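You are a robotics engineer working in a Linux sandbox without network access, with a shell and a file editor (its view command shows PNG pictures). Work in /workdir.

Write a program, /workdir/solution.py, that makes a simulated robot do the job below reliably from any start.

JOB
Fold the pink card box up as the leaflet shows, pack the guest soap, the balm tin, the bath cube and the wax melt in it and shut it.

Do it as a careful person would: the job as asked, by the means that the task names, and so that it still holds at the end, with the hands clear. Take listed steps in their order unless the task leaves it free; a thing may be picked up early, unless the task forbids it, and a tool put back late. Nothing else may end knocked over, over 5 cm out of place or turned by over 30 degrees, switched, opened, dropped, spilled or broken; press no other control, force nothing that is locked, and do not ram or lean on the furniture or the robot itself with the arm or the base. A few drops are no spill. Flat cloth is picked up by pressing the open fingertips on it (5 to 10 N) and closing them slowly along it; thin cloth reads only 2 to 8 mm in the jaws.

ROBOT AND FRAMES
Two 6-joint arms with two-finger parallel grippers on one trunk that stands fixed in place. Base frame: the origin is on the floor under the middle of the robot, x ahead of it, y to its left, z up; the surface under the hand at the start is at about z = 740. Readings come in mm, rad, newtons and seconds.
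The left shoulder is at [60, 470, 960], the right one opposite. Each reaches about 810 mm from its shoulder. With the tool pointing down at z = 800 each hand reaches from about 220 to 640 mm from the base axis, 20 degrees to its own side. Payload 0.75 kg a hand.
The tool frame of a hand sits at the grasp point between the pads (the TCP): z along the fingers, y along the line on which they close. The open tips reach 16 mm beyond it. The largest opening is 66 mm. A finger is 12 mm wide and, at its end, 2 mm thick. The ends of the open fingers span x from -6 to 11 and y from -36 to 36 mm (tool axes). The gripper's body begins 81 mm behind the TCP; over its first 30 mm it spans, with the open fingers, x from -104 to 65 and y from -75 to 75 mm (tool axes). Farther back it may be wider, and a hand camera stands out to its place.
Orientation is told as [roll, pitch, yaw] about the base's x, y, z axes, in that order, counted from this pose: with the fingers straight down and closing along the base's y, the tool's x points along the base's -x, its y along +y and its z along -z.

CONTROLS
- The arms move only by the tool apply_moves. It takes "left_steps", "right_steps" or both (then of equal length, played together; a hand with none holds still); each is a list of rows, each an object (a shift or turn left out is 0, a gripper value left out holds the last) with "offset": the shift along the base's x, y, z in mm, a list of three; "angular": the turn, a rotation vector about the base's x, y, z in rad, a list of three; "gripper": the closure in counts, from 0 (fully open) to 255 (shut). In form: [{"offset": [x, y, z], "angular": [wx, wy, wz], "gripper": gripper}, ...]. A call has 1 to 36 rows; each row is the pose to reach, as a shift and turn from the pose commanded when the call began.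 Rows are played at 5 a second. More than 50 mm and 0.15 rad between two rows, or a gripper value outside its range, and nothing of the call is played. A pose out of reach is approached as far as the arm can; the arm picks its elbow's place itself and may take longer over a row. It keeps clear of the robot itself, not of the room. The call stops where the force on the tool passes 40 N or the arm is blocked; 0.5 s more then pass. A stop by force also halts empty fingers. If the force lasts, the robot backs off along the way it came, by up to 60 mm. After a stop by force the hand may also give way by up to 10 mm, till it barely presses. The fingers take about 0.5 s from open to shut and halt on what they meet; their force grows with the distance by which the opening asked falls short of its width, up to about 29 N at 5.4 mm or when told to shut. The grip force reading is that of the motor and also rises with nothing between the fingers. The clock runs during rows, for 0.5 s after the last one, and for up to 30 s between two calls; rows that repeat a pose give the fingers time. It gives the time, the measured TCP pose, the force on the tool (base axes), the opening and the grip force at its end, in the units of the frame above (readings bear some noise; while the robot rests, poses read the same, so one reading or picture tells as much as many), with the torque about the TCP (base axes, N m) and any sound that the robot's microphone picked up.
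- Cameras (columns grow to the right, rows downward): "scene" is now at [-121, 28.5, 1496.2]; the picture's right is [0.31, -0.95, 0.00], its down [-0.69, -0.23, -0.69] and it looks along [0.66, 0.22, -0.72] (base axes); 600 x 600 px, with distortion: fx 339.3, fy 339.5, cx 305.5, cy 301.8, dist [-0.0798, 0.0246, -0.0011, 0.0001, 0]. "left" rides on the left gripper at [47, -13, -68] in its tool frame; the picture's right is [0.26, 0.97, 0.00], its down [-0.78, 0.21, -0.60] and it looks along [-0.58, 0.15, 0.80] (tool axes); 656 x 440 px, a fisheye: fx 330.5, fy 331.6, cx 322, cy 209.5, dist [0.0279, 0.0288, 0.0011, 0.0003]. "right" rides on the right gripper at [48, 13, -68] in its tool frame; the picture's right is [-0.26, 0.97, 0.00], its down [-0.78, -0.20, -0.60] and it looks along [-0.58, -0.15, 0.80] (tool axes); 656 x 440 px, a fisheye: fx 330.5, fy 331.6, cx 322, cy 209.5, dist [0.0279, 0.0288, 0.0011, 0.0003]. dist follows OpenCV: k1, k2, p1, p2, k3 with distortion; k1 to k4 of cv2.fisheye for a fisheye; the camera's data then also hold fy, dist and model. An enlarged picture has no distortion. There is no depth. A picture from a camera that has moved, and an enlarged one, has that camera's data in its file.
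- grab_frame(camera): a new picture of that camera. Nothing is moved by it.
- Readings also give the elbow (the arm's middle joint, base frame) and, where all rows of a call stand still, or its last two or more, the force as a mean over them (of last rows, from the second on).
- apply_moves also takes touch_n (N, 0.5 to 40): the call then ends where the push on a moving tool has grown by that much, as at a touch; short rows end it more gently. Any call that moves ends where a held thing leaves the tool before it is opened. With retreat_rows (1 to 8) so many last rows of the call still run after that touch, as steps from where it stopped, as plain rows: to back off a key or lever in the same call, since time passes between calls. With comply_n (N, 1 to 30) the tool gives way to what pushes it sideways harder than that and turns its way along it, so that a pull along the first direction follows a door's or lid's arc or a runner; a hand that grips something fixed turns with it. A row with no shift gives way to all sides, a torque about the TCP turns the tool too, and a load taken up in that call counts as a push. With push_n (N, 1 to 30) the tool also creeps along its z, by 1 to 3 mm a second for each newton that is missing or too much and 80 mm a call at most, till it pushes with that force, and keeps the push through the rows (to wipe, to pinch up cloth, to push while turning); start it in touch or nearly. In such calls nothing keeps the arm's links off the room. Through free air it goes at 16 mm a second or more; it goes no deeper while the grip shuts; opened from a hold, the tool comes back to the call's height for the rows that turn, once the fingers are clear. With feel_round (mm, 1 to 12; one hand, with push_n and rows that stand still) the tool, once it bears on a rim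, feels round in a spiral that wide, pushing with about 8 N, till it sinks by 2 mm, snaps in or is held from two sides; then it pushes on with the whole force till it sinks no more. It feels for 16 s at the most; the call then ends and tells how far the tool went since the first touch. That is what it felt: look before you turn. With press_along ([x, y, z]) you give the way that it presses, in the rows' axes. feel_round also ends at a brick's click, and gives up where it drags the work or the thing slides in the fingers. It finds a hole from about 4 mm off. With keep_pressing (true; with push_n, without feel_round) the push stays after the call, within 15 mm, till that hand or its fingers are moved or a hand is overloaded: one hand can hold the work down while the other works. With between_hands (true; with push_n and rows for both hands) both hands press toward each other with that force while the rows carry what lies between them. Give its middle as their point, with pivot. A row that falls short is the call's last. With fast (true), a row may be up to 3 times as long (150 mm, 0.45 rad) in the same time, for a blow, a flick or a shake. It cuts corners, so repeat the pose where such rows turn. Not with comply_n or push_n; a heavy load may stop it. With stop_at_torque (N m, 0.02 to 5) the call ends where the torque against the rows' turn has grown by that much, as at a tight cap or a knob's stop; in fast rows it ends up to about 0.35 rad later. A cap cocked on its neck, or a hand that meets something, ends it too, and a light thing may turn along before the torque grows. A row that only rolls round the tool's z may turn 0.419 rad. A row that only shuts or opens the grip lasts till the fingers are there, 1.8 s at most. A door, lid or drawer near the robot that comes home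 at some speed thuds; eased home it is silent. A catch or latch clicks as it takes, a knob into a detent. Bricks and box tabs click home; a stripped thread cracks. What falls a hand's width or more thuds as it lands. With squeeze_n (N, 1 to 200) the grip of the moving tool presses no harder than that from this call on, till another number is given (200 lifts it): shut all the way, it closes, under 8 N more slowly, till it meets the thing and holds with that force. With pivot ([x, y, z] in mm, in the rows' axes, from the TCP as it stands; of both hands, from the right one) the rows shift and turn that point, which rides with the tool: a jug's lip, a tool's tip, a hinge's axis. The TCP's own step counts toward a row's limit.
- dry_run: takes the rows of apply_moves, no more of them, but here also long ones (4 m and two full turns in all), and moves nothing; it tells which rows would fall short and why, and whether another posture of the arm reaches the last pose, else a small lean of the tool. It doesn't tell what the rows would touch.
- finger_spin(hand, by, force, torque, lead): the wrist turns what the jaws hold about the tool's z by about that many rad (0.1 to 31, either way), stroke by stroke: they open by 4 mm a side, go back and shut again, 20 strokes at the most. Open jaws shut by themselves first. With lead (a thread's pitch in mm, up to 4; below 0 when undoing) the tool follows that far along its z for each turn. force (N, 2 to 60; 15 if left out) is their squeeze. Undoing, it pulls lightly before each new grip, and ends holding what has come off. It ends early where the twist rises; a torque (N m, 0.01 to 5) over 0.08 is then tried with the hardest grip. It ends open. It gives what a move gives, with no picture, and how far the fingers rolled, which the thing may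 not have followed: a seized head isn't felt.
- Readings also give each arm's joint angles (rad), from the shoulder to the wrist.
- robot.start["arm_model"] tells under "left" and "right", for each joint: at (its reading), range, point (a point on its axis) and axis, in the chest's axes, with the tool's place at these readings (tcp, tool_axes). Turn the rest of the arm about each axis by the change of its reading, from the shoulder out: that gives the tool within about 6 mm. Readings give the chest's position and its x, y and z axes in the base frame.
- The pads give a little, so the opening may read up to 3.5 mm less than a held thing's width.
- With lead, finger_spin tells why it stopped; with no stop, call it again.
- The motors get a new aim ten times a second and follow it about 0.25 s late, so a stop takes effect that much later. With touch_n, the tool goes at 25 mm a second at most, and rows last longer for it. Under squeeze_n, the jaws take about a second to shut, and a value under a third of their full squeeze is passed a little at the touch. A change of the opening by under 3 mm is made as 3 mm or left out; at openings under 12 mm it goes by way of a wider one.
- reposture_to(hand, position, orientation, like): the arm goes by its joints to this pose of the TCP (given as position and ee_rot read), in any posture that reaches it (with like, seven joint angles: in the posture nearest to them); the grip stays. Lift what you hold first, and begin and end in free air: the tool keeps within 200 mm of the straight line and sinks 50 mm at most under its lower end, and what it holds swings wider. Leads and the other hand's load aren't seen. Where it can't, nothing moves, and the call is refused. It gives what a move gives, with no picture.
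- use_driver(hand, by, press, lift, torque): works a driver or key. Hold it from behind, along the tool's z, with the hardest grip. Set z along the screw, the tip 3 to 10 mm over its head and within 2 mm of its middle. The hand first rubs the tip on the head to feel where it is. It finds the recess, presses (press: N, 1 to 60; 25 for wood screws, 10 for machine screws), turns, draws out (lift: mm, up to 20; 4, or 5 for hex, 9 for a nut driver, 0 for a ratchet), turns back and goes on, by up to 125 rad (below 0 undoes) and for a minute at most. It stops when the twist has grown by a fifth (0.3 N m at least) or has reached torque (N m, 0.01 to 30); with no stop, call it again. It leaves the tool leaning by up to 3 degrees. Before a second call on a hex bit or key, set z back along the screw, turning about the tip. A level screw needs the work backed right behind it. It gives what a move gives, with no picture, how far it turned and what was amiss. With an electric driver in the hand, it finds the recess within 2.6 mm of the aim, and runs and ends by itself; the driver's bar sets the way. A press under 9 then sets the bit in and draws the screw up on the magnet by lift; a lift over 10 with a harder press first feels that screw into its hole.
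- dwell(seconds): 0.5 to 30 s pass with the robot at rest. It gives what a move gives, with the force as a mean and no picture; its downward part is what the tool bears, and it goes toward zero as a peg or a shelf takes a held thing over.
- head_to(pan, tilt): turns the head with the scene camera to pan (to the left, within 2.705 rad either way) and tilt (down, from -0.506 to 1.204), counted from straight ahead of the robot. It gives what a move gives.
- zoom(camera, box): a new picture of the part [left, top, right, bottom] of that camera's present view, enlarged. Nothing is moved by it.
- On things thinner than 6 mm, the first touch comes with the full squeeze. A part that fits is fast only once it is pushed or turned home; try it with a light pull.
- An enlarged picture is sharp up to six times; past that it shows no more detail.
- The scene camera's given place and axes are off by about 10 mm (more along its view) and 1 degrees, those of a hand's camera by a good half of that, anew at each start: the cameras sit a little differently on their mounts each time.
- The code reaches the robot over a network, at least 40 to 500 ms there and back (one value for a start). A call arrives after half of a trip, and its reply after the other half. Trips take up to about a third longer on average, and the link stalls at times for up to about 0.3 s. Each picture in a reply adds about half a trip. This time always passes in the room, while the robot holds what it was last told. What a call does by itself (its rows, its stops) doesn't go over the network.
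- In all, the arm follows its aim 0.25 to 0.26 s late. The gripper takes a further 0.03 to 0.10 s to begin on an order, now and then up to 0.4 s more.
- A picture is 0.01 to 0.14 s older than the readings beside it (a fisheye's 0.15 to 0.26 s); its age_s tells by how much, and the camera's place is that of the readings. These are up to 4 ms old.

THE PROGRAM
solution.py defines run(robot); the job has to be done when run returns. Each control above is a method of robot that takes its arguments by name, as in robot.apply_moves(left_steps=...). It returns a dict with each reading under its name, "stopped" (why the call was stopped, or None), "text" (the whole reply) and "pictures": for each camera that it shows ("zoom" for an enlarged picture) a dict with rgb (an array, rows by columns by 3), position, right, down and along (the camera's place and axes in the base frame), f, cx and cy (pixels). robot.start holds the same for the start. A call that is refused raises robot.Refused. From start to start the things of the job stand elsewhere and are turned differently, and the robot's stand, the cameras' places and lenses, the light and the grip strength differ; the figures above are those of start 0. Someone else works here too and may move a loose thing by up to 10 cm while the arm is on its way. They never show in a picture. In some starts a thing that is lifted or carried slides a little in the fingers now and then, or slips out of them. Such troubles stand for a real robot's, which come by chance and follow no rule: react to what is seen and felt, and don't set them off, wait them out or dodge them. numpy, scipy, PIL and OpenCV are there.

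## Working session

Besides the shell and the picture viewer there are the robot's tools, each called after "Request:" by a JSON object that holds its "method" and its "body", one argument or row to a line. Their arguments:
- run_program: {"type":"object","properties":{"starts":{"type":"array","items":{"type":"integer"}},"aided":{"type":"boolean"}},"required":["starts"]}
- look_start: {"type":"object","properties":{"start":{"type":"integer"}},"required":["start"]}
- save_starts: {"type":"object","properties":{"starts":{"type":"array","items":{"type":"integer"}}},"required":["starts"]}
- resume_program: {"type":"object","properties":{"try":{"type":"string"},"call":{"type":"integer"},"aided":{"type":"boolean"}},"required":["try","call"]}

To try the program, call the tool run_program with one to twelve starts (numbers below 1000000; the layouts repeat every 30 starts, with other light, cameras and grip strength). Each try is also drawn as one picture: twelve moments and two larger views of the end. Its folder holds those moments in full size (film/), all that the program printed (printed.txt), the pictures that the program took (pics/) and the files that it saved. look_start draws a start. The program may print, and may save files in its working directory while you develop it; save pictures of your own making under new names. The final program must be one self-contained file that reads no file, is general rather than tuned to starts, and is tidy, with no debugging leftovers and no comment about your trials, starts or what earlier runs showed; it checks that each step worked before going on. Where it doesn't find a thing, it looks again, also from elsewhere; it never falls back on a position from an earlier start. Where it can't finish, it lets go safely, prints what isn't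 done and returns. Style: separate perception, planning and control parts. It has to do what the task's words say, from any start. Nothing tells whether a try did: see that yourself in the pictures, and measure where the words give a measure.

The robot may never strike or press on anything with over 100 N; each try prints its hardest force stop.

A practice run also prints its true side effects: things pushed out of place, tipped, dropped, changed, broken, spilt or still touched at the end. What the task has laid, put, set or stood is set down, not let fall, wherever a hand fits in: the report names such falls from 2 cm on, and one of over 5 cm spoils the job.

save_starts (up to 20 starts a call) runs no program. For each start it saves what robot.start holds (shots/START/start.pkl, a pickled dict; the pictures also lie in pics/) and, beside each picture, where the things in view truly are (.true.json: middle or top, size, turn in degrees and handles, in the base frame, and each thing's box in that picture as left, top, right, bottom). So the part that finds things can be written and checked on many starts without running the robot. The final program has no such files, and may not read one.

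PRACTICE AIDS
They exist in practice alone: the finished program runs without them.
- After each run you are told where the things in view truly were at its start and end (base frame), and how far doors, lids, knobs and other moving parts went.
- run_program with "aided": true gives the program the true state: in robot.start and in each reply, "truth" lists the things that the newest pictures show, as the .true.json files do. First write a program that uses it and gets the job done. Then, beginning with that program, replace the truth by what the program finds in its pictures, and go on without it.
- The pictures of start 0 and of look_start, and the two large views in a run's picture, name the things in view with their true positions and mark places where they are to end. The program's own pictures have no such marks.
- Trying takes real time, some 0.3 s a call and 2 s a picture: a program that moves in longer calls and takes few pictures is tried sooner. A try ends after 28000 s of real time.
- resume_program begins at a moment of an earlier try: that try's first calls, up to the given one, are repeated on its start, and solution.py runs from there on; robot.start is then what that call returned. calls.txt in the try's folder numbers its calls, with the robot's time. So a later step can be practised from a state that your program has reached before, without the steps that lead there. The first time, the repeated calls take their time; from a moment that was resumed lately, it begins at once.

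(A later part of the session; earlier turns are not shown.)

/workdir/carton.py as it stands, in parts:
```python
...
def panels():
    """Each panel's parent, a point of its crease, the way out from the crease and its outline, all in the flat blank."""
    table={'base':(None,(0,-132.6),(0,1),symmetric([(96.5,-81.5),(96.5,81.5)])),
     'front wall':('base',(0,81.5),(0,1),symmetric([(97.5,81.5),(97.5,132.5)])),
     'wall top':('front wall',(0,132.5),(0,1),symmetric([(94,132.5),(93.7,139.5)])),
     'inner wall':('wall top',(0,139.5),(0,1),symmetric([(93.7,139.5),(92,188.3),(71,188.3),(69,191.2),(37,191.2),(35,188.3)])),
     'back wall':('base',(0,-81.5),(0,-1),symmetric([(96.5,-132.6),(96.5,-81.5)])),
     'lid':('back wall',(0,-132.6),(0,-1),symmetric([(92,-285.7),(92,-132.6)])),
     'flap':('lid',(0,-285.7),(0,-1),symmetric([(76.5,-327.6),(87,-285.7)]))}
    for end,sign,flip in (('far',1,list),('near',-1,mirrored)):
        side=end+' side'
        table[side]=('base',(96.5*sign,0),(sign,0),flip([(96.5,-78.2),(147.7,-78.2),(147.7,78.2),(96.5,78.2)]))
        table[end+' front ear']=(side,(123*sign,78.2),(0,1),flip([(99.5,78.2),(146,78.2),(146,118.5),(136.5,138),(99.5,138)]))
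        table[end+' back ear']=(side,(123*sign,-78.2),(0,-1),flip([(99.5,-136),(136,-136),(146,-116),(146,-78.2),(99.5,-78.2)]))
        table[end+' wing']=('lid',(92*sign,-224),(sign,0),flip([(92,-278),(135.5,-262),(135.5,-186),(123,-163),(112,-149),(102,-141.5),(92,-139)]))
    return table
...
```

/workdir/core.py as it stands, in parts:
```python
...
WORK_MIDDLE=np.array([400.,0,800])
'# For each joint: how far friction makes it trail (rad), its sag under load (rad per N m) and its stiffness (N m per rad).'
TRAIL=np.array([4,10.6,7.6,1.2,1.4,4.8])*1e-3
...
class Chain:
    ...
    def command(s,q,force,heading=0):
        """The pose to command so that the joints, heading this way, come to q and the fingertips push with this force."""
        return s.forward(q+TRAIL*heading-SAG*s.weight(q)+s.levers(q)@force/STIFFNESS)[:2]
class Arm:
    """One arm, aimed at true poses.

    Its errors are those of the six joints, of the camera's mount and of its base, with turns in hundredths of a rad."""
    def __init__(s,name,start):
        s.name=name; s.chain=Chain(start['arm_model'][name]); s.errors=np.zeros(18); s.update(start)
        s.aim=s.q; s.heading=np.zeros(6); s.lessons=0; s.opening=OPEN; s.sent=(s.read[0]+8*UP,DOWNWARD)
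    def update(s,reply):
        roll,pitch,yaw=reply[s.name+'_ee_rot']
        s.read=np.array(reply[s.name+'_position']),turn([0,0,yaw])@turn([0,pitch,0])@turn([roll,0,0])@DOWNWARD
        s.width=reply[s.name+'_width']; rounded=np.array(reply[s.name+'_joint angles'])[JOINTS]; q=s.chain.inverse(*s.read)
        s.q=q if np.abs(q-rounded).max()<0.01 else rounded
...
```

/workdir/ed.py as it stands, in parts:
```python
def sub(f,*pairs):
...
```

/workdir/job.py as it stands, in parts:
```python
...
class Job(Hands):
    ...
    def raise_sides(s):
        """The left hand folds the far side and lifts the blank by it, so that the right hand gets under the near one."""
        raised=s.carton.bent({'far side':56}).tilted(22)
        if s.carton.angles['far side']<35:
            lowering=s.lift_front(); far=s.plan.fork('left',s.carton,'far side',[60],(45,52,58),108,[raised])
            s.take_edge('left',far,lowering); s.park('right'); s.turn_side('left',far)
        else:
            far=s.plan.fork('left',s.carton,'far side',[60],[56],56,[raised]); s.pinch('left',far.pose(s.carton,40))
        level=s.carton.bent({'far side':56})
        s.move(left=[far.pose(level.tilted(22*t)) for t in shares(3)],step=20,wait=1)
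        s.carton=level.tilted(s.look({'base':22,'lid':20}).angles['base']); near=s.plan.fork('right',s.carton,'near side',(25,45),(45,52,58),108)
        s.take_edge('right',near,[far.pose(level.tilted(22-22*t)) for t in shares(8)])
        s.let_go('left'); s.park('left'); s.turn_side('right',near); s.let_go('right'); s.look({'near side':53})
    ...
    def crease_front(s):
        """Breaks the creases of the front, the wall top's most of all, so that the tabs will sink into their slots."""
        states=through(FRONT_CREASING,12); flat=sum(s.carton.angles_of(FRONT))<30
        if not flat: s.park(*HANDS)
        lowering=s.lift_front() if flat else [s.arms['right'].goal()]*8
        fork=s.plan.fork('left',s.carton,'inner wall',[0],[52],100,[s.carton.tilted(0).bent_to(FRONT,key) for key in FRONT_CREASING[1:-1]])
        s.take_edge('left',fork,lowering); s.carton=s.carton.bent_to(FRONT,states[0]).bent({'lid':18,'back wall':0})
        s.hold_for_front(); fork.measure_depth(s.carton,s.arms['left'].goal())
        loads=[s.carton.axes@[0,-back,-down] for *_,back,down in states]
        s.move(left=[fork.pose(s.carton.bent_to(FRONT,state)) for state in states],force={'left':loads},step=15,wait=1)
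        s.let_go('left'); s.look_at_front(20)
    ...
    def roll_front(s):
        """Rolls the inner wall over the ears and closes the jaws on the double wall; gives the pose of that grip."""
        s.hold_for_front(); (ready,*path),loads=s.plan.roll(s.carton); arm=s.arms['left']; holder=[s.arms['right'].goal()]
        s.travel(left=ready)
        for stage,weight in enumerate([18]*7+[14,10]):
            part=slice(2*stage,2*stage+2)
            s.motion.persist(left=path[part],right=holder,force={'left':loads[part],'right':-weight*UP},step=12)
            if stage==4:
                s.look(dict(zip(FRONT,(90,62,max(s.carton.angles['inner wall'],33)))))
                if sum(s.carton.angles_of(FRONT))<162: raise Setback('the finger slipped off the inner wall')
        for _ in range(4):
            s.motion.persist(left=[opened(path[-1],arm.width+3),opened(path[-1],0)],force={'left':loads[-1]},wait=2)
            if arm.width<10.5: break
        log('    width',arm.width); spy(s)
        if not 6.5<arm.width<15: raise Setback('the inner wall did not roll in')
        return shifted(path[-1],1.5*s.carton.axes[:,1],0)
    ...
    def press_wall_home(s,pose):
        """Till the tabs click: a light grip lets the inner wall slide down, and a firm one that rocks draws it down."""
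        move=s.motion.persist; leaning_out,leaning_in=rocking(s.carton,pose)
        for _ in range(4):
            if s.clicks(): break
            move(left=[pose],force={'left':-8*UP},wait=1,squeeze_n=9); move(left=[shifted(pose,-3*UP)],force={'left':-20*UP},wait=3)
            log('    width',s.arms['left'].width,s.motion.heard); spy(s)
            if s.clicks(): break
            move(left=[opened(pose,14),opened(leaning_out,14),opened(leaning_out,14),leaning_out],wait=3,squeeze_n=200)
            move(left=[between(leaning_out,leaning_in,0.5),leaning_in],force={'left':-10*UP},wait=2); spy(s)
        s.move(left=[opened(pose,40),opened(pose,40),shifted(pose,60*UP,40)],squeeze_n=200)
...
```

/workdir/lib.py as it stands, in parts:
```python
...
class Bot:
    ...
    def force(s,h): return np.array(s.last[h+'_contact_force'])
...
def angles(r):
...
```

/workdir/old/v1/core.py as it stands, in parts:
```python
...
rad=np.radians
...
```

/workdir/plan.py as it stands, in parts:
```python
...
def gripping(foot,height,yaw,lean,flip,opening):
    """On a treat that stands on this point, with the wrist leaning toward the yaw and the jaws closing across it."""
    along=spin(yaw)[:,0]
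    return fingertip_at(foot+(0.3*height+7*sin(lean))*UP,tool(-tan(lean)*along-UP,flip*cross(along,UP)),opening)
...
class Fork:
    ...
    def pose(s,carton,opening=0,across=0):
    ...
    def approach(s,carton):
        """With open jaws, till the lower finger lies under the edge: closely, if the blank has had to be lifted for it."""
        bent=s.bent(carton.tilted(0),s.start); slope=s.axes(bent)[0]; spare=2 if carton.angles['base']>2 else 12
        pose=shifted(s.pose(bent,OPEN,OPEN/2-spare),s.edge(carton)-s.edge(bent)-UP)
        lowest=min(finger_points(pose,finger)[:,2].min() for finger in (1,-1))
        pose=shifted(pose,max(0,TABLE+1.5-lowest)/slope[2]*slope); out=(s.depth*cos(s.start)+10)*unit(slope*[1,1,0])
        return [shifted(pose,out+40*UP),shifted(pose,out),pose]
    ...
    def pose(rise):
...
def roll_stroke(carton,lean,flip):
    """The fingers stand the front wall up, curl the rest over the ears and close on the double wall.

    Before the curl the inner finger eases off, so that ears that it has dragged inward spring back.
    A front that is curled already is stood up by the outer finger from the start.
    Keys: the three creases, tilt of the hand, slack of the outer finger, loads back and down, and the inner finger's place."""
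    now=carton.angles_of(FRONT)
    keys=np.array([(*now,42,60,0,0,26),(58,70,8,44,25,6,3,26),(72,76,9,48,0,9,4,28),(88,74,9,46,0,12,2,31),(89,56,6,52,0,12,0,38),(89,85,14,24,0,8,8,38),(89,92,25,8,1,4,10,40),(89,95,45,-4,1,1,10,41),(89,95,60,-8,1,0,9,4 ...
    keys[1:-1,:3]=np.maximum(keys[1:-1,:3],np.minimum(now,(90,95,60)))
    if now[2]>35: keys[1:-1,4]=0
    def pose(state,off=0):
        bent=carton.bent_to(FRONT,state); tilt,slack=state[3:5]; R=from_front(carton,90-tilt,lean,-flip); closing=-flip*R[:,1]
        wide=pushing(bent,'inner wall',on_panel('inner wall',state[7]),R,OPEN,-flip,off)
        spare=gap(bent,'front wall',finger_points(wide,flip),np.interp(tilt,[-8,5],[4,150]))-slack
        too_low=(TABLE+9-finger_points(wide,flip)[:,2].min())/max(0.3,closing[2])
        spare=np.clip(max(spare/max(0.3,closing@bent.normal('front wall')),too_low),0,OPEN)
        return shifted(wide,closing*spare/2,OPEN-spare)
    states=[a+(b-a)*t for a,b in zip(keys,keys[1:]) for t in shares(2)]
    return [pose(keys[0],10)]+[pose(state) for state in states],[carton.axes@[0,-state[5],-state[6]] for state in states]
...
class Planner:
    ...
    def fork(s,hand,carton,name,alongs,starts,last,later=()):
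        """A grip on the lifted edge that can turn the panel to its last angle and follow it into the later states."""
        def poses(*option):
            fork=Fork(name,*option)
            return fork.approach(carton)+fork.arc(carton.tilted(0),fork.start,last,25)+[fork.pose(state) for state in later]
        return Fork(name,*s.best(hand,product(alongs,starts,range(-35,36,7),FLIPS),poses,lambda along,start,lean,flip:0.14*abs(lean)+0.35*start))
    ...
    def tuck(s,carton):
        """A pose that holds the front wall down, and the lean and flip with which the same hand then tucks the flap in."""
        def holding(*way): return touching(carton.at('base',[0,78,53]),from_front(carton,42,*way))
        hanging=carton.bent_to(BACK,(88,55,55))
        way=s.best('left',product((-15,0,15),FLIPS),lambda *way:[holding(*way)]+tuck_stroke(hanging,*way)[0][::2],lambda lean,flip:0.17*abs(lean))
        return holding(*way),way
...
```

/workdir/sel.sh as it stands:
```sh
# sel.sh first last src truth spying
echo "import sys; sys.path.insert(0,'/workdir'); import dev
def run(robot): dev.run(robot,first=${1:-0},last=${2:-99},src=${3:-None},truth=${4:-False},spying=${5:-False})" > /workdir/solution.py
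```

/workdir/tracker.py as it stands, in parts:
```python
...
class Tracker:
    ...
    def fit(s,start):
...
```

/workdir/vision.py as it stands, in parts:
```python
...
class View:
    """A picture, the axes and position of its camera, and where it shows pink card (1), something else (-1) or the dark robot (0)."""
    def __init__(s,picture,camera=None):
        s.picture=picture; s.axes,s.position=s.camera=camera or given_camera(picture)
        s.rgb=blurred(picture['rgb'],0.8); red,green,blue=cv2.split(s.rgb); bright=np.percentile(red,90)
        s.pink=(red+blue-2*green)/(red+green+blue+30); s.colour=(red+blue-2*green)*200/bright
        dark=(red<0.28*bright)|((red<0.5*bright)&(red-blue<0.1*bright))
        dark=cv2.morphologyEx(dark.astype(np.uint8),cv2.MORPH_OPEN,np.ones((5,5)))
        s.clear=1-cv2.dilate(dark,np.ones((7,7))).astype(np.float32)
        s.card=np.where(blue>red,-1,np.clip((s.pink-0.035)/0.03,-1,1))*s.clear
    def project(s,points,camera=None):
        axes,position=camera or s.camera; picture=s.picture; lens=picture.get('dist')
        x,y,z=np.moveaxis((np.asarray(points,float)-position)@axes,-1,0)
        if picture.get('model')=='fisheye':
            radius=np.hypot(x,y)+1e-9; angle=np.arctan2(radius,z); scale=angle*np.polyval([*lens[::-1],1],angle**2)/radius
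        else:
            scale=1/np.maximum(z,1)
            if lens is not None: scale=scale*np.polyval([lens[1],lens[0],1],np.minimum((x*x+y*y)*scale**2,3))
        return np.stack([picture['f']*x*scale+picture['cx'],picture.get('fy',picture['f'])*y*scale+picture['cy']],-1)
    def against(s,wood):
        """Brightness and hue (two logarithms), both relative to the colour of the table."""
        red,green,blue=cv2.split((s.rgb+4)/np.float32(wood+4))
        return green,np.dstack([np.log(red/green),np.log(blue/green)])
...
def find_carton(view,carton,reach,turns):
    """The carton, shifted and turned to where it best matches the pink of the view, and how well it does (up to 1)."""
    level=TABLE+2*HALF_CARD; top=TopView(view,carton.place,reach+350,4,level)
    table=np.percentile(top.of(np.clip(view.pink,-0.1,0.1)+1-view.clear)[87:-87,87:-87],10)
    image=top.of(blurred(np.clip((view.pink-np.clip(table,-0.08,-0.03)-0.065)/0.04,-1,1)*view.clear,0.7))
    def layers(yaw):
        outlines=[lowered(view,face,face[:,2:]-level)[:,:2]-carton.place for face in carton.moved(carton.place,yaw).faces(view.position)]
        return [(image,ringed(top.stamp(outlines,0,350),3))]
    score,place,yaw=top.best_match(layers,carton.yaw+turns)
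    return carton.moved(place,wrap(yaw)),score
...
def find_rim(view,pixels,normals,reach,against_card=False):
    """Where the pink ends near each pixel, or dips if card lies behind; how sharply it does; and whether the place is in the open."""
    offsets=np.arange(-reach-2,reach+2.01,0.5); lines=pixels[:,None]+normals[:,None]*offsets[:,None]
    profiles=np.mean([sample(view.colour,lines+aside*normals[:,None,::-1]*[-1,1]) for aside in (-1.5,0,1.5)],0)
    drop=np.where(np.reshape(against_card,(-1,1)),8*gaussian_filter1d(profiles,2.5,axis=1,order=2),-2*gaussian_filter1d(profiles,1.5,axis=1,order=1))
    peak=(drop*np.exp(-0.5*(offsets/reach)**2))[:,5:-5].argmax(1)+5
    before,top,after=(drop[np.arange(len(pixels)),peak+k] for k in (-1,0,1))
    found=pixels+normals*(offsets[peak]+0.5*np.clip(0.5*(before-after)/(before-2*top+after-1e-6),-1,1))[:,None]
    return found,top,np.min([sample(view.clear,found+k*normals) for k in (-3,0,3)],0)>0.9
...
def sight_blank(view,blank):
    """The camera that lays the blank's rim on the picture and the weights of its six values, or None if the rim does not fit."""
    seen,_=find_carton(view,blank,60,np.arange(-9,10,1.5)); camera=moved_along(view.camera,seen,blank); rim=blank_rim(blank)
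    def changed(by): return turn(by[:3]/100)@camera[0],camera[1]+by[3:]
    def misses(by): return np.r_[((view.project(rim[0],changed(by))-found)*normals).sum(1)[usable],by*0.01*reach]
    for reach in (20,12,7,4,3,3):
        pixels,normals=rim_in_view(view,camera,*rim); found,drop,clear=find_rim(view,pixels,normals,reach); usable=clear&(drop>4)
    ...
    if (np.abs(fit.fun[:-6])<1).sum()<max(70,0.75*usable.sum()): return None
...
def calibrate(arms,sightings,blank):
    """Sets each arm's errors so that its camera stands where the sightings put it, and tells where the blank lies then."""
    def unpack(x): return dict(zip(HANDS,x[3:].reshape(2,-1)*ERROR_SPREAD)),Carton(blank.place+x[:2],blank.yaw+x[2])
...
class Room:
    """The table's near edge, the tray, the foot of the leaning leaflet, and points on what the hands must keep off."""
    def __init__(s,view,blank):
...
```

```bash
cd /workdir && cat tracker.py; sed -n 1,60p tmp/built.py
```

```text
'## Perception: the carton as it is being folded'
def panel_rims():
    """Points on the rims of all panels in the flat blank, the ways outward and along at each, and its panel's number."""
    parts=[]
    for number,(*_,outline) in enumerate(PANELS.values()):
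        points,along=along_lines(outline+outline[:1],5); sense=np.sign(cv2.contourArea(np.float32(outline),True))
        parts.append((points,sense*np.cross(along,UP),along,np.full(len(points),number)))
    return [np.concatenate(part) for part in zip(*parts)]
RIM,RIM_OUTWARD,RIM_ALONG,RIM_PANEL=panel_rims()
def panel_map():
    """The number of the panel at each half millimetre of the flat blank, or -1."""
    numbers=np.full((1400,1400),-1,np.int16)
    for number,(*_,outline) in enumerate(PANELS.values()): cv2.fillPoly(numbers,[np.int32(np.round(2*np.array(outline)[:,::-1]+700))],number)
    return numbers
PANEL_MAP=panel_map()
def panel_at(places): return PANEL_MAP[tuple(np.moveaxis(np.clip(2*places[...,:2]+700.5,0,1399).astype(int),-1,0))]
RIM_IS_CUT=panel_at(RIM+1.2*RIM_OUTWARD)<0
def stacked_frames(carton): return [np.array(part) for part in zip(*map(carton.frame,PANELS))]
def placed(carton,points,numbers):
    turns,shifts=stacked_frames(carton)
    return np.einsum('nij,nj->ni',turns[numbers],points)+shifts[numbers]
class Rims:
    """The parts of the panels' rims that a view must show: against the room, or as cut edges against other card."""
    def __init__(s,view,carton):
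        turns,shifts=stacked_frames(carton); eyes=np.einsum('pi,pij->pj',view.position-shifts,turns)
        rays=placed(carton,RIM+3*RIM_OUTWARD,RIM_PANEL)-view.position; lengths=np.linalg.norm(rays,axis=1); rays=rays/lengths[:,None]@turns
        reaches=-eyes[:,2:]/rays[...,2]; hits=eyes[:,None]+reaches[...,None]*rays; rays=rays[RIM_PANEL,np.arange(len(RIM))]
        behind=np.where(panel_at(hits)==np.arange(len(PANELS))[:,None],reaches,np.inf).min(0)-lengths; outer=np.isinf(behind)
        over_slot=(abs(abs(hits[0,:,0])-53.5)<25)&(abs(hits[0,:,1]-75)<8)
        shown=outer|(RIM_IS_CUT&(behind>8)&((rays*RIM_OUTWARD).sum(1)<-0.5)&~over_slot)
        '# A cut edge is pink up to the face that is in sight, and a crease is round.'
        to_face=np.outer(outer*np.sign(eyes[RIM_PANEL,2]),UP); aside=np.cross(rays,RIM_ALONG); aside*=np.sign((aside*RIM_OUTWARD).sum(1))[:,None]
        s.points=(RIM+HALF_CARD*np.where(RIM_IS_CUT[:,None],to_face,aside))[shown]; s.panels,s.outer=RIM_PANEL[shown],outer[shown]
        ways=[np.einsum('nij,nj->ni',turns[s.panels],way[shown]) for way in (RIM_OUTWARD,RIM_ALONG)]
        s.pixels,s.normals=rim_in_view(view,None,placed(carton,s.points,s.panels),*ways)
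class Tracker:
    """Fits the carton's place and creases to a view, starting from what is expected of them.

    Loose creases have been moved and come with the range that they may be in; fixed ones cannot move."""
    def __init__(s,view,expected,loose,fixed):
        s.view,s.loose,s.fixed=view,loose,fixed; s.prior=s.values(expected)
        s.spread=np.array([20,20,6]+[15 if name in loose else 0.05 if name in fixed else 2.5 for name in PANELS])
        s.on_table=np.array([False]*3+[parent=='base' for parent,*_ in PANELS.values()])
    def values(s,carton): return np.array([*carton.place,carton.yaw,*carton.angles_of(PANELS)])
    def carton(s,values): return Carton(values[:2],values[2],dict(zip(PANELS,values[3:])))
    def score(s,values):
        """Counts the pink that the carton covers and the rims that are seen, against how unexpected its angles are."""
        carton=s.carton(values); rims=Rims(s.view,carton); mask=np.zeros(s.view.card.shape,np.uint8)
        for face in carton.faces(s.view.position): cv2.fillPoly(mask,[np.int32(16*s.view.project(face))],1,shift=4)
        profiles=sample(s.view.colour,rims.pixels+np.multiply.outer([-4,-1.5,0,1.5,4],rims.normals))
        drop=np.where(rims.outer,profiles[0]-profiles[4],profiles[[0,4]].min(0)-profiles[1:4].min(0))
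        seen=(np.clip(drop/16,0,1)-0.4)@sample(s.view.clear,rims.pixels)
        return cv2.sumElems(s.view.card*mask)[0]/80+seen-np.log1p(((values-s.prior)/s.spread)[3:]**2).sum()*1.5
    def refine(s,values,reaches):
        """Draws the rims to where the pink ends; notes how many points of each panel are in the open, and how many fit."""
        for reach in reaches:
            rims=Rims(s.view,s.carton(values)); found,drop,clear=find_rim(s.view,rims.pixels,rims.normals,reach,~rims.outer)
            def misses(values): return ((s.view.project(placed(s.carton(values),rims.points,rims.panels))-found)*rims.normals).sum(1)
            miss=misses(values); slopes=np.array([(misses(values+step)-miss)/0.01 for step in 0.01*np.eye(len(values))]).T
            scale=max(1,reach/4); step=np.zeros(len(values))
            for _ in range(8):
                weights=clear*np.clip(drop/4-0.5,0,1)/(1+((miss+slopes@step)/scale)**2)/(2*scale)**2
                pull=1/(s.spread**2+0.3*(values+step-s.prior)**2); table=50*(s.on_table&(values+step<0))
                information=slopes.T*weights@slopes+np.diag(pull+table)
                step=np.linalg.solve(information,pull*(s.prior-values)-table*values-slopes.T*weights@miss)
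            values=values+step
        fitting=clear&(drop>2.5)&(np.abs(miss+slopes@step)<2); s.doubt=dict(zip(PANELS,np.sqrt(np.diag(np.linalg.inv(information)))[3:]))
        s.astray=np.bincount(rims.panels,clear-2.*fitting,len(PANELS)); s.share=(fitting&rims.outer).sum()/max(60,(clear&rims.outer).sum())
        return values
    def rescan(s,values):
        """Tries other angles for the creases that have been moved and for the panels that are not where they should be."""
        moved=np.array([0,0,0]+[name in s.loose for name in PANELS])
        if moved.sum()>1: values=max([values]+[np.where(moved,share*s.prior,values) for share in np.linspace(0,1,21)],key=s.score)
        for number,name in enumerate(PANELS):
            if name in s.loose or (name not in s.fixed and s.astray[number]>4):
                step=np.eye(len(values))[3+number]; long_lever=name in ('base',*BACK[:2])
                first,last=np.maximum(s.loose.get(name,values@step+(-40,40)),-2 if long_lever else -60)
                values=max([values]+[values+(angle-values@step)*step for angle in sweep(first,last,2 if long_lever else 4)],key=s.score)
        return values
    def fit(s,start):
        values=s.refine(s.values(start),(10,6,4))
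        for _ in range(2):
            scanned=s.rescan(values); settled=np.abs(scanned-values).max()<2; values=s.refine(scanned,(4,3) if settled else (8,5,4,3))
            if settled: break
        return s.carton(values)
"""Folds the pink card box as its leaflet shows, packs the four treats in it and shuts it.

The parts are: geometry and the things of the job; perception (pictures, calibration, tracking of the creases);
planning (strokes, postures and routes); control (soft arms, moves on the carton); and the job's steps.
"""
from collections import Counter
from contextlib import suppress
from functools import partial
from itertools import product

import cv2
import numpy as np
from scipy.ndimage import gaussian_filter1d, map_coordinates
from scipy.optimize import least_squares
from scipy.spatial import cKDTree


# ------------------------------------------------------------------------------------------------------------------
# Geometry: mm, N and, except for joints and rotation vectors, degrees
# ------------------------------------------------------------------------------------------------------------------

# A pose of a hand is (position, axes, opening).
UP = np.array([0.0, 0.0, 1.0])
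DOWNWARD = np.diag([-1.0, 1.0, -1.0])
HANDS = ('left', 'right')
OTHER = {'left': 'right', 'right': 'left'}
OPEN = 66.0
TIP = 16.0
TABLE = 740.0


class Setback(Exception):
    """A step did not go as planned."""


class OutOfReach(Setback):
    """The robot would not take a pose."""


def sin(degrees):
    return np.sin(np.radians(degrees))


def cos(degrees):
    return np.cos(np.radians(degrees))


def tan(degrees):
    return np.tan(np.radians(degrees))


def wrap(degrees):
    return (degrees + 180) % 360 - 180


def unit(vector):
    return np.asarray(vector, float) / np.linalg.norm(vector)


def cross(a, b):
```

```bash
cd /workdir && python3 - <<'EOF'
from ed import *
sub('carton.py',("Each panel's parent, a point of its crease, the way out from the crease and its outline, all in the flat blank.","Each panel's parent, a point of its crease, the way out from the crease and its outline, in the flat blank."))
sub('vision.py',
("A picture, the axes and position of its camera, and where it shows pink card (1), something else (-1) or the dark robot (0).","A picture, its camera, and where it shows pink card (1), something else (-1) or the dark robot (0)."),
("The carton, shifted and turned to where it best matches the pink of the view, and how well it does (up to 1).","The carton, moved to where it best matches the pink of the view, and how well it does (up to 1)."),
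("Where the pink ends near each pixel, or dips if card lies behind; how sharply it does; and whether the place is in the open.","Where the pink ends near each pixel (or dips, before other card), how sharply, and whether in the open."),
("The camera that lays the blank's rim on the picture and the weights of its six values, or None if the rim does not fit.","The camera that lays the blank's rim on the picture and the weights of its six values, or None."),
("Sets each arm's errors so that its camera stands where the sightings put it, and tells where the blank lies then.","Sets each arm's errors so that its camera stands where the sightings put it; gives the blank's place."),
("The table's near edge, the tray, the foot of the leaning leaflet, and points on what the hands must keep off.","The table's near edge, the tray, the foot of the leaning leaflet, and points that the hands keep off."))
sub('tracker.py',
("Points on the rims of all panels in the flat blank, the ways outward and along at each, and its panel's number.","Points on the panels' rims in the flat blank, the ways outward and along at each, and its panel's number."),
("Counts the pink that the carton covers and the rims that are seen, against how unexpected its angles are.","Counts the pink that the carton covers and the rims that are seen, against unexpected angles."),
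("Draws the rims to where the pink ends; notes how many points of each panel are in the open, and how many fit.","Draws the rims to where the pink ends, and notes how well each panel fits."),
("Tries other angles for the creases that have been moved and for the panels that are not where they should be.","Tries other angles for the creases that have been moved and for the panels that fit badly."))
sub('plan.py',
("On a treat that stands on this point, with the wrist leaning toward the yaw and the jaws closing across it.","On a treat that stands on this point; the wrist leans toward the yaw and the jaws close across it."),
("With open jaws, till the lower finger lies under the edge: closely, if the blank has had to be lifted for it.","With open jaws, till the lower finger lies under the edge: closely, if the blank is lifted for it."),
("Keys: the three creases, tilt of the hand, slack of the outer finger, loads back and down, and the inner finger's place.","Keys: three creases, tilt of the hand, slack of the outer finger, loads back and down, the inner finger's place."),
("A grip on the lifted edge that can turn the panel to its last angle and follow it into the later states.","A grip on the lifted edge that can turn the panel to its last angle and on into the later states."),
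("A pose that holds the front wall down, and the lean and flip with which the same hand then tucks the flap in.","A pose that holds the front wall down, and the lean and flip with which that hand then tucks the flap."))
sub('core.py',
("For each joint: how far friction makes it trail (rad), its sag under load (rad per N m) and its stiffness (N m per rad).","For each joint: its trail from friction (rad), its sag under load (rad per N m) and its stiffness (N m per rad)."),
("The pose to command so that the joints, heading this way, come to q and the fingertips push with this force.","The pose to command so that the joints, heading this way, come to q and the tips push with this force."),
("Its errors are those of the six joints, of the camera's mount and of its base, with turns in hundredths of a rad.","Its errors are those of the six joints, the camera's mount and its base, with turns in hundredths of a rad."))
sub('job.py',
("The left hand folds the far side and lifts the blank by it, so that the right hand gets under the near one.","The left hand folds the far side and lifts the blank by it, so that the right gets under the near one."),
("Breaks the creases of the front, the wall top's most of all, so that the tabs will sink into their slots.","Breaks the creases of the front, the wall top's most of all, so that the tabs sink into their slots."),
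("Rolls the inner wall over the ears and closes the jaws on the double wall; gives the pose of that grip.","Rolls the inner wall over the ears and closes the jaws on the double wall; gives that grip's pose."),
("Till the tabs click: a light grip lets the inner wall slide down, and a firm one that rocks draws it down.","Till the tabs click: a light grip lets the inner wall slide down, a firm one that rocks draws it down."))
EOF
python3 build.py solution.py; awk 'length>116 {print FILENAME":"NR": "length": "$0}' solution.py; python3 -m pyflakes solution.py 2>&1 | head
```

```text
2644 lines; []
solution.py:149: 117:     """Each panel's parent, a point of its crease, the way out from the crease and its outline, in the flat blank."""
python3.13: No module named pyflakes
```

Request:
{"method": "run_program", "body": {
  "starts": [188],
  "aided": true
}}

```text
start 188: the program ran to its end; ended at 94 s after 38 calls; force stops 0; side effects: none; picture: runs/114_start188/film.png
truly, at the start (base frame, mm): pink card box middle [289.0, -251.0, 741.0], turned 125.0 degrees; guest soap middle [459.0, -39.0, 757.0], turned -30.0 degrees; pink card box inside top [288.0, -252.0, 743.0], turned 125.0 degrees; balm tin middle [515.0, 5.0, 755.0], turned -34.0 degrees; bath cube middle [527.0, 77.0, 758.0], turned -41.0 degrees; wax melt middle [581.0, 122.0, 755.0], turned -28.0 degrees; pink card box right front ear middle [307.0, -90.0, 741.0], turned to -0.0 degrees (shut 90.0, open 0.0); treat tray middle [528.0, 35.0, 745.0], turned -34.0 degrees; pink card box front wall middle [377.0, -190.0, 741.0], turned to -0.0 degrees (shut 90.0, open 0.0); pink card box right side middle [219.0, -151.0, 741.0], turned to -0.0 degrees (shut 90.0, open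 0.0); pink card box wall top middle [401.0, -173.0, 741.0], turned to -0.0 degrees (shut 90.0, open 0.0); pink card box inner wall middle [424.0, -157.0, 741.0], turned to -0.0 degrees (shut 90.0, open 0.0); pink card box back wall middle [201.0, -313.0, 741.0], turned to -0.0 degrees (shut 90.0, open 0.0); pink card box left front ear middle [447.0, -289.0, 741.0], turned to -0.0 degrees (shut 90.0, open 0.0); pink card box left side middle [359.0, -351.0, 741.0], turned to 0.0 degrees (shut 90.0, open 0.0); pink card box left back ear middle [272.0, -412.0, 741.0], turned to 0.0 degrees (shut 90.0, open 0.0)
truly, at the end (base frame, mm): pink card box middle [289.0, -251.0, 741.0], turned 125.0 degrees; guest soap middle [459.0, -39.0, 757.0], turned -30.0 degrees; pink card box inside top [288.0, -252.0, 743.0], turned 125.0 degrees; balm tin middle [515.0, 5.0, 755.0], turned -34.0 degrees; bath cube middle [527.0, 77.0, 758.0], turned -41.0 degrees; wax melt middle [581.0, 122.0, 755.0], turned -28.0 degrees; pink card box left back ear middle [272.0, -412.0, 741.0], turned to 0.0 degrees (shut 90.0, open 0.0); pink card box left side middle [359.0, -351.0, 741.0], turned to 0.0 degrees (shut 90.0, open 0.0); pink card box left lid wing middle [179.0, -465.0, 741.0], turned to 0.0 degrees (shut 90.0, open 0.0); pink card box back wall middle [201.0, -313.0, 741.0], turned to -0.0 degrees (shut 90.0, open 0.0); box leaflet middle [578.0, -449.0, 873.0], turned -129.0 degrees; pink card box left front ear middle [447.0, -289.0, 741.0], turned to -0.0 degrees (shut 90.0, open 0.0); pink card box lid middle [118.0, -371.0, 741.0], turned to 0.0 degrees (shut 90.0, open 0.0); pink card box front wall middle [377.0, -190.0, 741.0], turned to -0.0 degrees (shut 90.0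, open 0.0); pink card box wall top middle [401.0, -173.0, 741.0], turned to -0.0 degrees (shut 90.0, open 0.0); pink card box right back ear middle [132.0, -212.0, 741.0], turned to 0.0 degrees (shut 90.0, open 0.0)
truly, parts that move: pink card box right front ear turns from 90 (shut) to 0 (open) degrees: -0 at the start, -0 to -0 on the way, -0 at the end; pink card box front wall turns from 90 (shut) to 0 (open) degrees: -0 at the start, -0 to -0 on the way, -0 at the end; pink card box right side turns from 90 (shut) to 0 (open) degrees: -0 at the start, -0 to -0 on the way, -0 at the end; pink card box wall top turns from 90 (shut) to 0 (open) degrees: -0 at the start, -0 to -0 on the way, -0 at the end; pink card box inner wall turns from 90 (shut) to 0 (open) degrees: -0 at the start, -0 to -0 on the way, -0 at the end; pink card box back wall turns from 90 (shut) to 0 (open) degrees: -0 at the start, -0 to -0 on the way, -0 at the end; pink card box left front ear turns from 90 (shut) to 0 (open) degrees: -0 at the start, -0 to -0 on the way, -0 at the end; pink card box left side turns from 90 (shut) to 0 (open) degrees: 0 at the start, 0 to 0 on the way, 0 at the end
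Not done: finding a free place on the table that both hands reach, and all that comes after it.
```

```bash
cd /workdir && sed -i "s/the way out from the crease and its outline, in the flat blank/the way out from it and its outline, in the flat blank/" carton.py && python3 build.py old/final_115.py && for f in geo carton core plan vision tracker job; do cp $f.py old/${f}_115.py; done; bash sel.sh 0 99 None False False; cat l.sh st.sh ends.py
```

```text
2644 lines; []
# l.sh RUNGLOB [from step] [to step]
for d in $(ls -d /workdir/runs/$1*); do echo "#### $(basename $d)"
awk -v a=${2:-0} -v b=${3:-99} '/^== /{s=$2} s>=a && s<=b' $d/log.txt | grep -v "^  plan.*margin [1-3][0-9]$" | sed 's/^ *//; s/ call / c/; s/\.\([0-9]\)[0-9]\{3,\}/.\1/g; s/  */ /g; s/\[ /[/g; s/ \]/]/g' | tr '\n' '@' | sed 's/@\([^=]\)/ ; \1/g' | tr '@' '\n'; done
# st.sh RUN: setbacks of each start
for d in $(ls -d /workdir/runs/$1*); do echo -n "$(basename $d): "; awk '/^== /{s=$2} /!!|Error/{sub(/^ *!! (SETBACK )?(the )?/,""); printf "%s:%s | ",s,substr($0,1,44)} END{print "end",s}' $d/log.txt; done
import sys,glob,os,numpy as np,cv2
from PIL import Image
ds=sorted(glob.glob(f'/workdir/runs/{sys.argv[1]}_*')); S=330; cols=4
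W=np.zeros((((len(ds)+cols-1)//cols)*S,cols*S,3),np.uint8)
for i,d in enumerate(ds):
    f=sorted(glob.glob(d+'/pics/*zoom.png'),key=lambda p:int(os.path.basename(p).split('_')[0]))[-1]
    im=cv2.resize(np.array(Image.open(f).convert('RGB')),(S,S),interpolation=cv2.INTER_AREA); cv2.putText(im,d.split('start')[1],(3,16),0,.6,(255,255,0),2)
    W[i//cols*S:(i//cols+1)*S,i%cols*S:(i%cols+1)*S]=im
Image.fromarray(W).save('/workdir/tmp/a.png')
```

Request:
{"method": "run_program", "body": {
  "starts": [181,187,182,183,186,189,192,196,197,203,205,209],
  "aided": true
}}

```text
start 181: the program ran to its end; ended at 776 s after 309 calls; force stops 0; side effects: none; picture: runs/115_start181/film.png
truly, at the start (base frame, mm): pink card box middle [468.0, -6.0, 741.0], turned 172.0 degrees; guest soap middle [328.0, 344.0, 757.0], turned -89.0 degrees; pink card box inside top [467.0, -7.0, 743.0], turned 172.0 degrees; balm tin middle [395.0, 319.0, 755.0], turned -93.0 degrees; bath cube middle [462.0, 345.0, 758.0], turned -100.0 degrees; wax melt middle [529.0, 322.0, 755.0], turned -87.0 degrees; pink card box right side middle [347.0, 12.0, 741.0], turned to 0.0 degrees (shut 90.0, open 0.0); pink card box right front ear middle [363.0, 118.0, 741.0], turned to -0.0 degrees (shut 90.0, open 0.0); pink card box right back ear middle [331.0, -94.0, 741.0], turned to 0.0 degrees (shut 90.0, open 0.0); pink card box front wall middle [483.0, 100.0, 741.0], turned to -0.0 degrees (shut 90.0, open 0.0); pink card box back wall middle [452.0, -112.0, 741.0], turned to -0.0 degrees (shut 90.0, open 0.0); pink card box wall top middle [487.0, 129.0, 741.0], turned to -0.0 degrees (shut 90.0, open 0.0); pink card box right lid wing middle [326.0,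 -200.0, 741.0], turned to 0.0 degrees (shut 90.0, open 0.0); pink card box inner wall middle [492.0, 157.0, 741.0], turned to -0.0 degrees (shut 90.0, open 0.0); treat tray middle [427.0, 323.0, 745.0], turned -93.0 degrees; pink card box lid middle [437.0, -213.0, 741.0], turned to 0.0 degrees (shut 90.0, open 0.0)
truly, at the end (base frame, mm): pink card box middle [404.0, 4.0, 741.0], turned 158.0 degrees; wax melt middle [377.0, 50.0, 752.0], turned -115.0 degrees; treat tray middle [427.0, 323.0, 745.0], turned -93.0 degrees; blue jeans middle [631.0, -515.0, 780.0], its own corners (two of the hem, then the upper outer ends) [[500.0, -538.0, 785.0], [606.0, -614.0, 769.0], [710.0, -614.0, 746.0], [657.0, -516.0, 750.0]], the middle of its top edge [715.0, -529.0, 745.0], 22% lying open; orders basket middle [635.0, -515.0, 782.0], turned 0.0 degrees; purple t-shirt middle [625.0, 544.0, 780.0], its own corners (two of the hem, then the upper outer ends) [[621.0, 464.0, 746.0], [602.0, 539.0, 745.0], [723.0, 560.0, 745.0], [552.0, 483.0, 747.0]], the middle of its top edge [677.0, 634.0, 745.0], 17% lying open; returns basket middle [635.0, 535.0, 782.0], turned 0.0 degrees; pink card box wall top middle [433.0, 77.0, 793.0], turned to 82.3 degrees (shut 90.0, open 0.0); pink card box back wall middle [373.0, -72.0, 767.0], turned to 87.5 degrees (shut 90.0, open 0.0); pink card box front wall middle [434.0, 80.0, 767.0], turned to 89.6 degrees (shut 90.0, open 0.0); pink card box inner wall middle [431.0, 74.0, 768.0], turned to 98.1 degrees (shut 90.0, open 0.0); pink card box lid flap middle [430.0, 70.0, 771.0], turned to 85.6 degrees (shut 90.0, open 0.0); pink card box right back ear middle [311.0, -43.0, 767.0], turned to 89.6 degrees (shut 90.0, open 0.0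); pink card box right side middle [314.0, 40.0, 767.0], turned to 89.3 degrees (shut 90.0, open 0.0); pink card box right lid wing middle [317.0, 35.0, 772.0], turned to 90.7 degrees (shut 90.0, open 0.0)
truly, parts that move: pink card box right side turns from 90 (shut) to 0 (open) degrees: 0 at the start, 0 to 161.5 on the way, 89.3 at the end; pink card box right front ear turns from 90 (shut) to 0 (open) degrees: -0 at the start, -78.9 to 150.5 on the way, 89.6 at the end; pink card box right back ear turns from 90 (shut) to 0 (open) degrees: 0 at the start, -78.8 to 162.8 on the way, 89.6 at the end; pink card box front wall turns from 90 (shut) to 0 (open) degrees: -0 at the start, -0 to 92.3 on the way, 89.6 at the end; pink card box back wall turns from 90 (shut) to 0 (open) degrees: -0 at the start, -2.6 to 87.5 on the way, 87.5 at the end; pink card box wall top turns from 90 (shut) to 0 (open) degrees: -0 at the start, -0.1 to 97.7 on the way, 82.3 at the end; pink card box right lid wing turns from 90 (shut) to 0 (open) degrees: 0 at the start, 0 to 171.7 on the way, 90.7 at the end; pink card box inner wall turns from 90 (shut) to 0 (open) degrees: -0 at the start, -0 to 110.9 on the way, 98.1 at the end

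start 187: the program ran to its end; ended at 831 s after 323 calls; force stops 1, the hardest at 40 N; side effects: none; picture: runs/115_start187/film.png
truly, at the start (base frame, mm): pink card box middle [408.0, -66.0, 741.0], turned -180.0 degrees; guest soap middle [395.0, 257.0, 757.0], turned -91.0 degrees; pink card box inside top [408.0, -68.0, 743.0], turned -180.0 degrees; balm tin middle [461.0, 229.0, 755.0], turned -95.0 degrees; bath cube middle [529.0, 253.0, 758.0], turned -102.0 degrees; wax melt middle [595.0, 227.0, 755.0], turned -89.0 degrees; pink card box right side middle [286.0, -67.0, 741.0], turned to 0.0 degrees (shut 90.0, open 0.0); pink card box right front ear middle [286.0, 40.0, 741.0], turned to -0.0 degrees (shut 90.0, open 0.0); pink card box front wall middle [408.0, 41.0, 741.0], turned to -0.0 degrees (shut 90.0, open 0.0); pink card box right back ear middle [287.0, -174.0, 741.0], turned to 0.0 degrees (shut 90.0, open 0.0); pink card box wall top middle [408.0, 70.0, 741.0], turned to -0.0 degrees (shut 90.0, open 0.0); treat tray middle [493.0, 232.0, 745.0], turned -95.0 degrees; pink card box inner wall middle [408.0, 98.0, 741.0], turned to -0.0 degrees (shut 90.0, open 0.0); pink card box back wall middle [409.0, -174.0, 741.0], turned to -0.0 degrees (shut 90.0, open 0.0); pink card box left side middle [531.0, -66.0, 741.0], turned to 0.0 degrees (shut 90.0, open 0.0); pink card box right lid wing middle [298.0, -280.0, 741.0], turned to 0.0 degrees (shut 90.0, open 0.0)
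truly, at the end (base frame, mm): pink card box middle [401.0, 9.0, 741.0], turned 157.0 degrees; guest soap middle [350.0, -11.0, 754.0], turned -112.0 degrees; wax melt middle [379.0, 58.0, 752.0], turned -114.0 degrees; treat tray middle [493.0, 232.0, 745.0], turned -95.0 degrees; purple t-shirt middle [625.0, 444.0, 780.0], its own corners (two of the hem, then the upper outer ends) [[621.0, 364.0, 746.0], [602.0, 439.0, 745.0], [723.0, 460.0, 745.0], [552.0, 383.0, 747.0]], the middle of its top edge [677.0, 534.0, 745.0], 17% lying open; returns basket middle [635.0, 435.0, 782.0], turned 0.0 degrees; blue jeans middle [631.0, -615.0, 780.0], its own corners (two of the hem, then the upper outer ends) [[500.0, -638.0, 785.0], [606.0, -714.0, 769.0], [710.0, -714.0, 746.0], [657.0, -616.0, 750.0]], the middle of its top edge [715.0, -629.0, 745.0], 22% lying open; orders basket middle [635.0, -615.0, 782.0], turned 0.0 degrees; pink card box wall top middle [431.0, 82.0, 793.0], turned to 86.0 degrees (shut 90.0, open 0.0); pink card box front wall middle [433.0, 85.0, 767.0], turned to 89.4 degrees (shut 90.0, open 0.0); pink card box inner wall middle [430.0, 78.0, 768.0], turned to 93.2 degrees (shut 90.0, open 0.0); pink card box back wall middle [369.0, -67.0, 767.0], turned to 87.6 degrees (shut 90.0, open 0.0); pink card box lid flap middle [428.0, 74.0, 767.0], turned to 85.8 degrees (shut 90.0, open 0.0); pink card box right side middle [312.0, 47.0, 767.0], turned to 89.5 degrees (shut 90.0, open 0.0); pink card box right lid wing middle [314.0, 41.0, 771.0], turned to 88.0 degrees (shut 90.0, open 0.0); pink card box right back ear middle [308.0, -36.0, 767.0], turned to 89.6 degrees (shut 90.0, open 0.0)
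truly, parts that move: pink card box right side turns from 90 (shut) to 0 (open) degrees: 0 at the start, 0 to 152.1 on the way, 89.5 at the end; pink card box right front ear turns from 90 (shut) to 0 (open) degrees: -0 at the start, -45.8 to 147.6 on the way, 89.6 at the end; pink card box front wall turns from 90 (shut) to 0 (open) degrees: -0 at the start, -0 to 91.9 on the way, 89.4 at the end; pink card box right back ear turns from 90 (shut) to 0 (open) degrees: 0 at the start, -45.7 to 162.4 on the way, 89.6 at the end; pink card box wall top turns from 90 (shut) to 0 (open) degrees: -0 at the start, -0.1 to 98.3 on the way, 86 at the end; pink card box inner wall turns from 90 (shut) to 0 (open) degrees: -0 at the start, -0 to 111 on the way, 93.2 at the end; pink card box back wall turns from 90 (shut) to 0 (open) degrees: -0 at the start, -2.6 to 88.5 on the way, 87.6 at the end; pink card box left side turns from 90 (shut) to 0 (open) degrees: 0 at the start, 0 to 160.8 on the way, 89 at the end

start 182: the program ran to its end; ended at 835 s after 301 calls; force stops 0; side effects: none; picture: runs/115_start182/film.png
truly, at the start (base frame, mm): pink card box middle [438.0, -58.0, 741.0], turned 169.0 degrees; guest soap middle [637.0, 255.0, 757.0], turned 89.0 degrees; pink card box inside top [438.0, -60.0, 743.0], turned 169.0 degrees; balm tin middle [571.0, 283.0, 755.0], turned 85.0 degrees; bath cube middle [502.0, 259.0, 758.0], turned 78.0 degrees; wax melt middle [436.0, 285.0, 755.0], turned 91.0 degrees; pink card box right side middle [318.0, -36.0, 741.0], turned to -0.0 degrees (shut 90.0, open 0.0); pink card box right front ear middle [338.0, 70.0, 741.0], turned to -0.0 degrees (shut 90.0, open 0.0); treat tray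 middle [538.0, 280.0, 745.0], turned 85.0 degrees; pink card box right back ear middle [299.0, -141.0, 741.0], turned to 0.0 degrees (shut 90.0, open 0.0); pink card box inner wall middle [468.0, 104.0, 741.0], turned to -0.0 degrees (shut 90.0, open 0.0); pink card box front wall middle [458.0, 47.0, 741.0], turned to -0.0 degrees (shut 90.0, open 0.0); pink card box back wall middle [418.0, -164.0, 741.0], turned to -0.0 degrees (shut 90.0, open 0.0); pink card box wall top middle [463.0, 76.0, 741.0], turned to -0.0 degrees (shut 90.0, open 0.0); pink card box right lid wing middle [289.0, -247.0, 741.0], turned to 0.0 degrees (shut 90.0, open 0.0); pink card box lid middle [400.0, -264.0, 741.0], turned to 0.0 degrees (shut 90.0, open 0.0)
truly, at the end (base frame, mm): pink card box middle [412.0, 1.0, 741.0], turned 157.0 degrees; wax melt middle [387.0, 45.0, 752.0], turned 67.0 degrees; treat tray middle [538.0, 280.0, 745.0], turned 85.0 degrees; purple t-shirt middle [675.0, 494.0, 780.0], its own corners (two of the hem, then the upper outer ends) [[671.0, 414.0, 746.0], [652.0, 489.0, 745.0], [773.0, 510.0, 745.0], [602.0, 433.0, 747.0]], the middle of its top edge [727.0, 584.0, 745.0], 17% lying open; blue jeans middle [681.0, -565.0, 780.0], its own corners (two of the hem, then the upper outer ends) [[550.0, -588.0, 785.0], [656.0, -664.0, 769.0], [760.0, -664.0, 746.0], [707.0, -566.0, 750.0]], the middle of its top edge [765.0, -579.0, 745.0], 22% lying open; pink card box wall top middle [442.0, 73.0, 793.0], turned to 82.8 degrees (shut 90.0, open 0.0); returns basket middle [685.0, 485.0, 782.0], turned 0.0 degrees; orders basket middle [685.0, -565.0, 782.0], turned 0.0 degrees; pink card box back wall middle [380.0, -75.0, 767.0], turned to 87.5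 degrees (shut 90.0, open 0.0); pink card box front wall middle [443.0, 76.0, 767.0], turned to 89.6 degrees (shut 90.0, open 0.0); pink card box inner wall middle [441.0, 70.0, 768.0], turned to 97.7 degrees (shut 90.0, open 0.0); pink card box lid flap middle [439.0, 66.0, 771.0], turned to 85.6 degrees (shut 90.0, open 0.0); pink card box right side middle [322.0, 38.0, 767.0], turned to 89.3 degrees (shut 90.0, open 0.0); pink card box right back ear middle [318.0, -45.0, 767.0], turned to 89.6 degrees (shut 90.0, open 0.0); pink card box right lid wing middle [325.0, 33.0, 772.0], turned to 88.6 degrees (shut 90.0, open 0.0)
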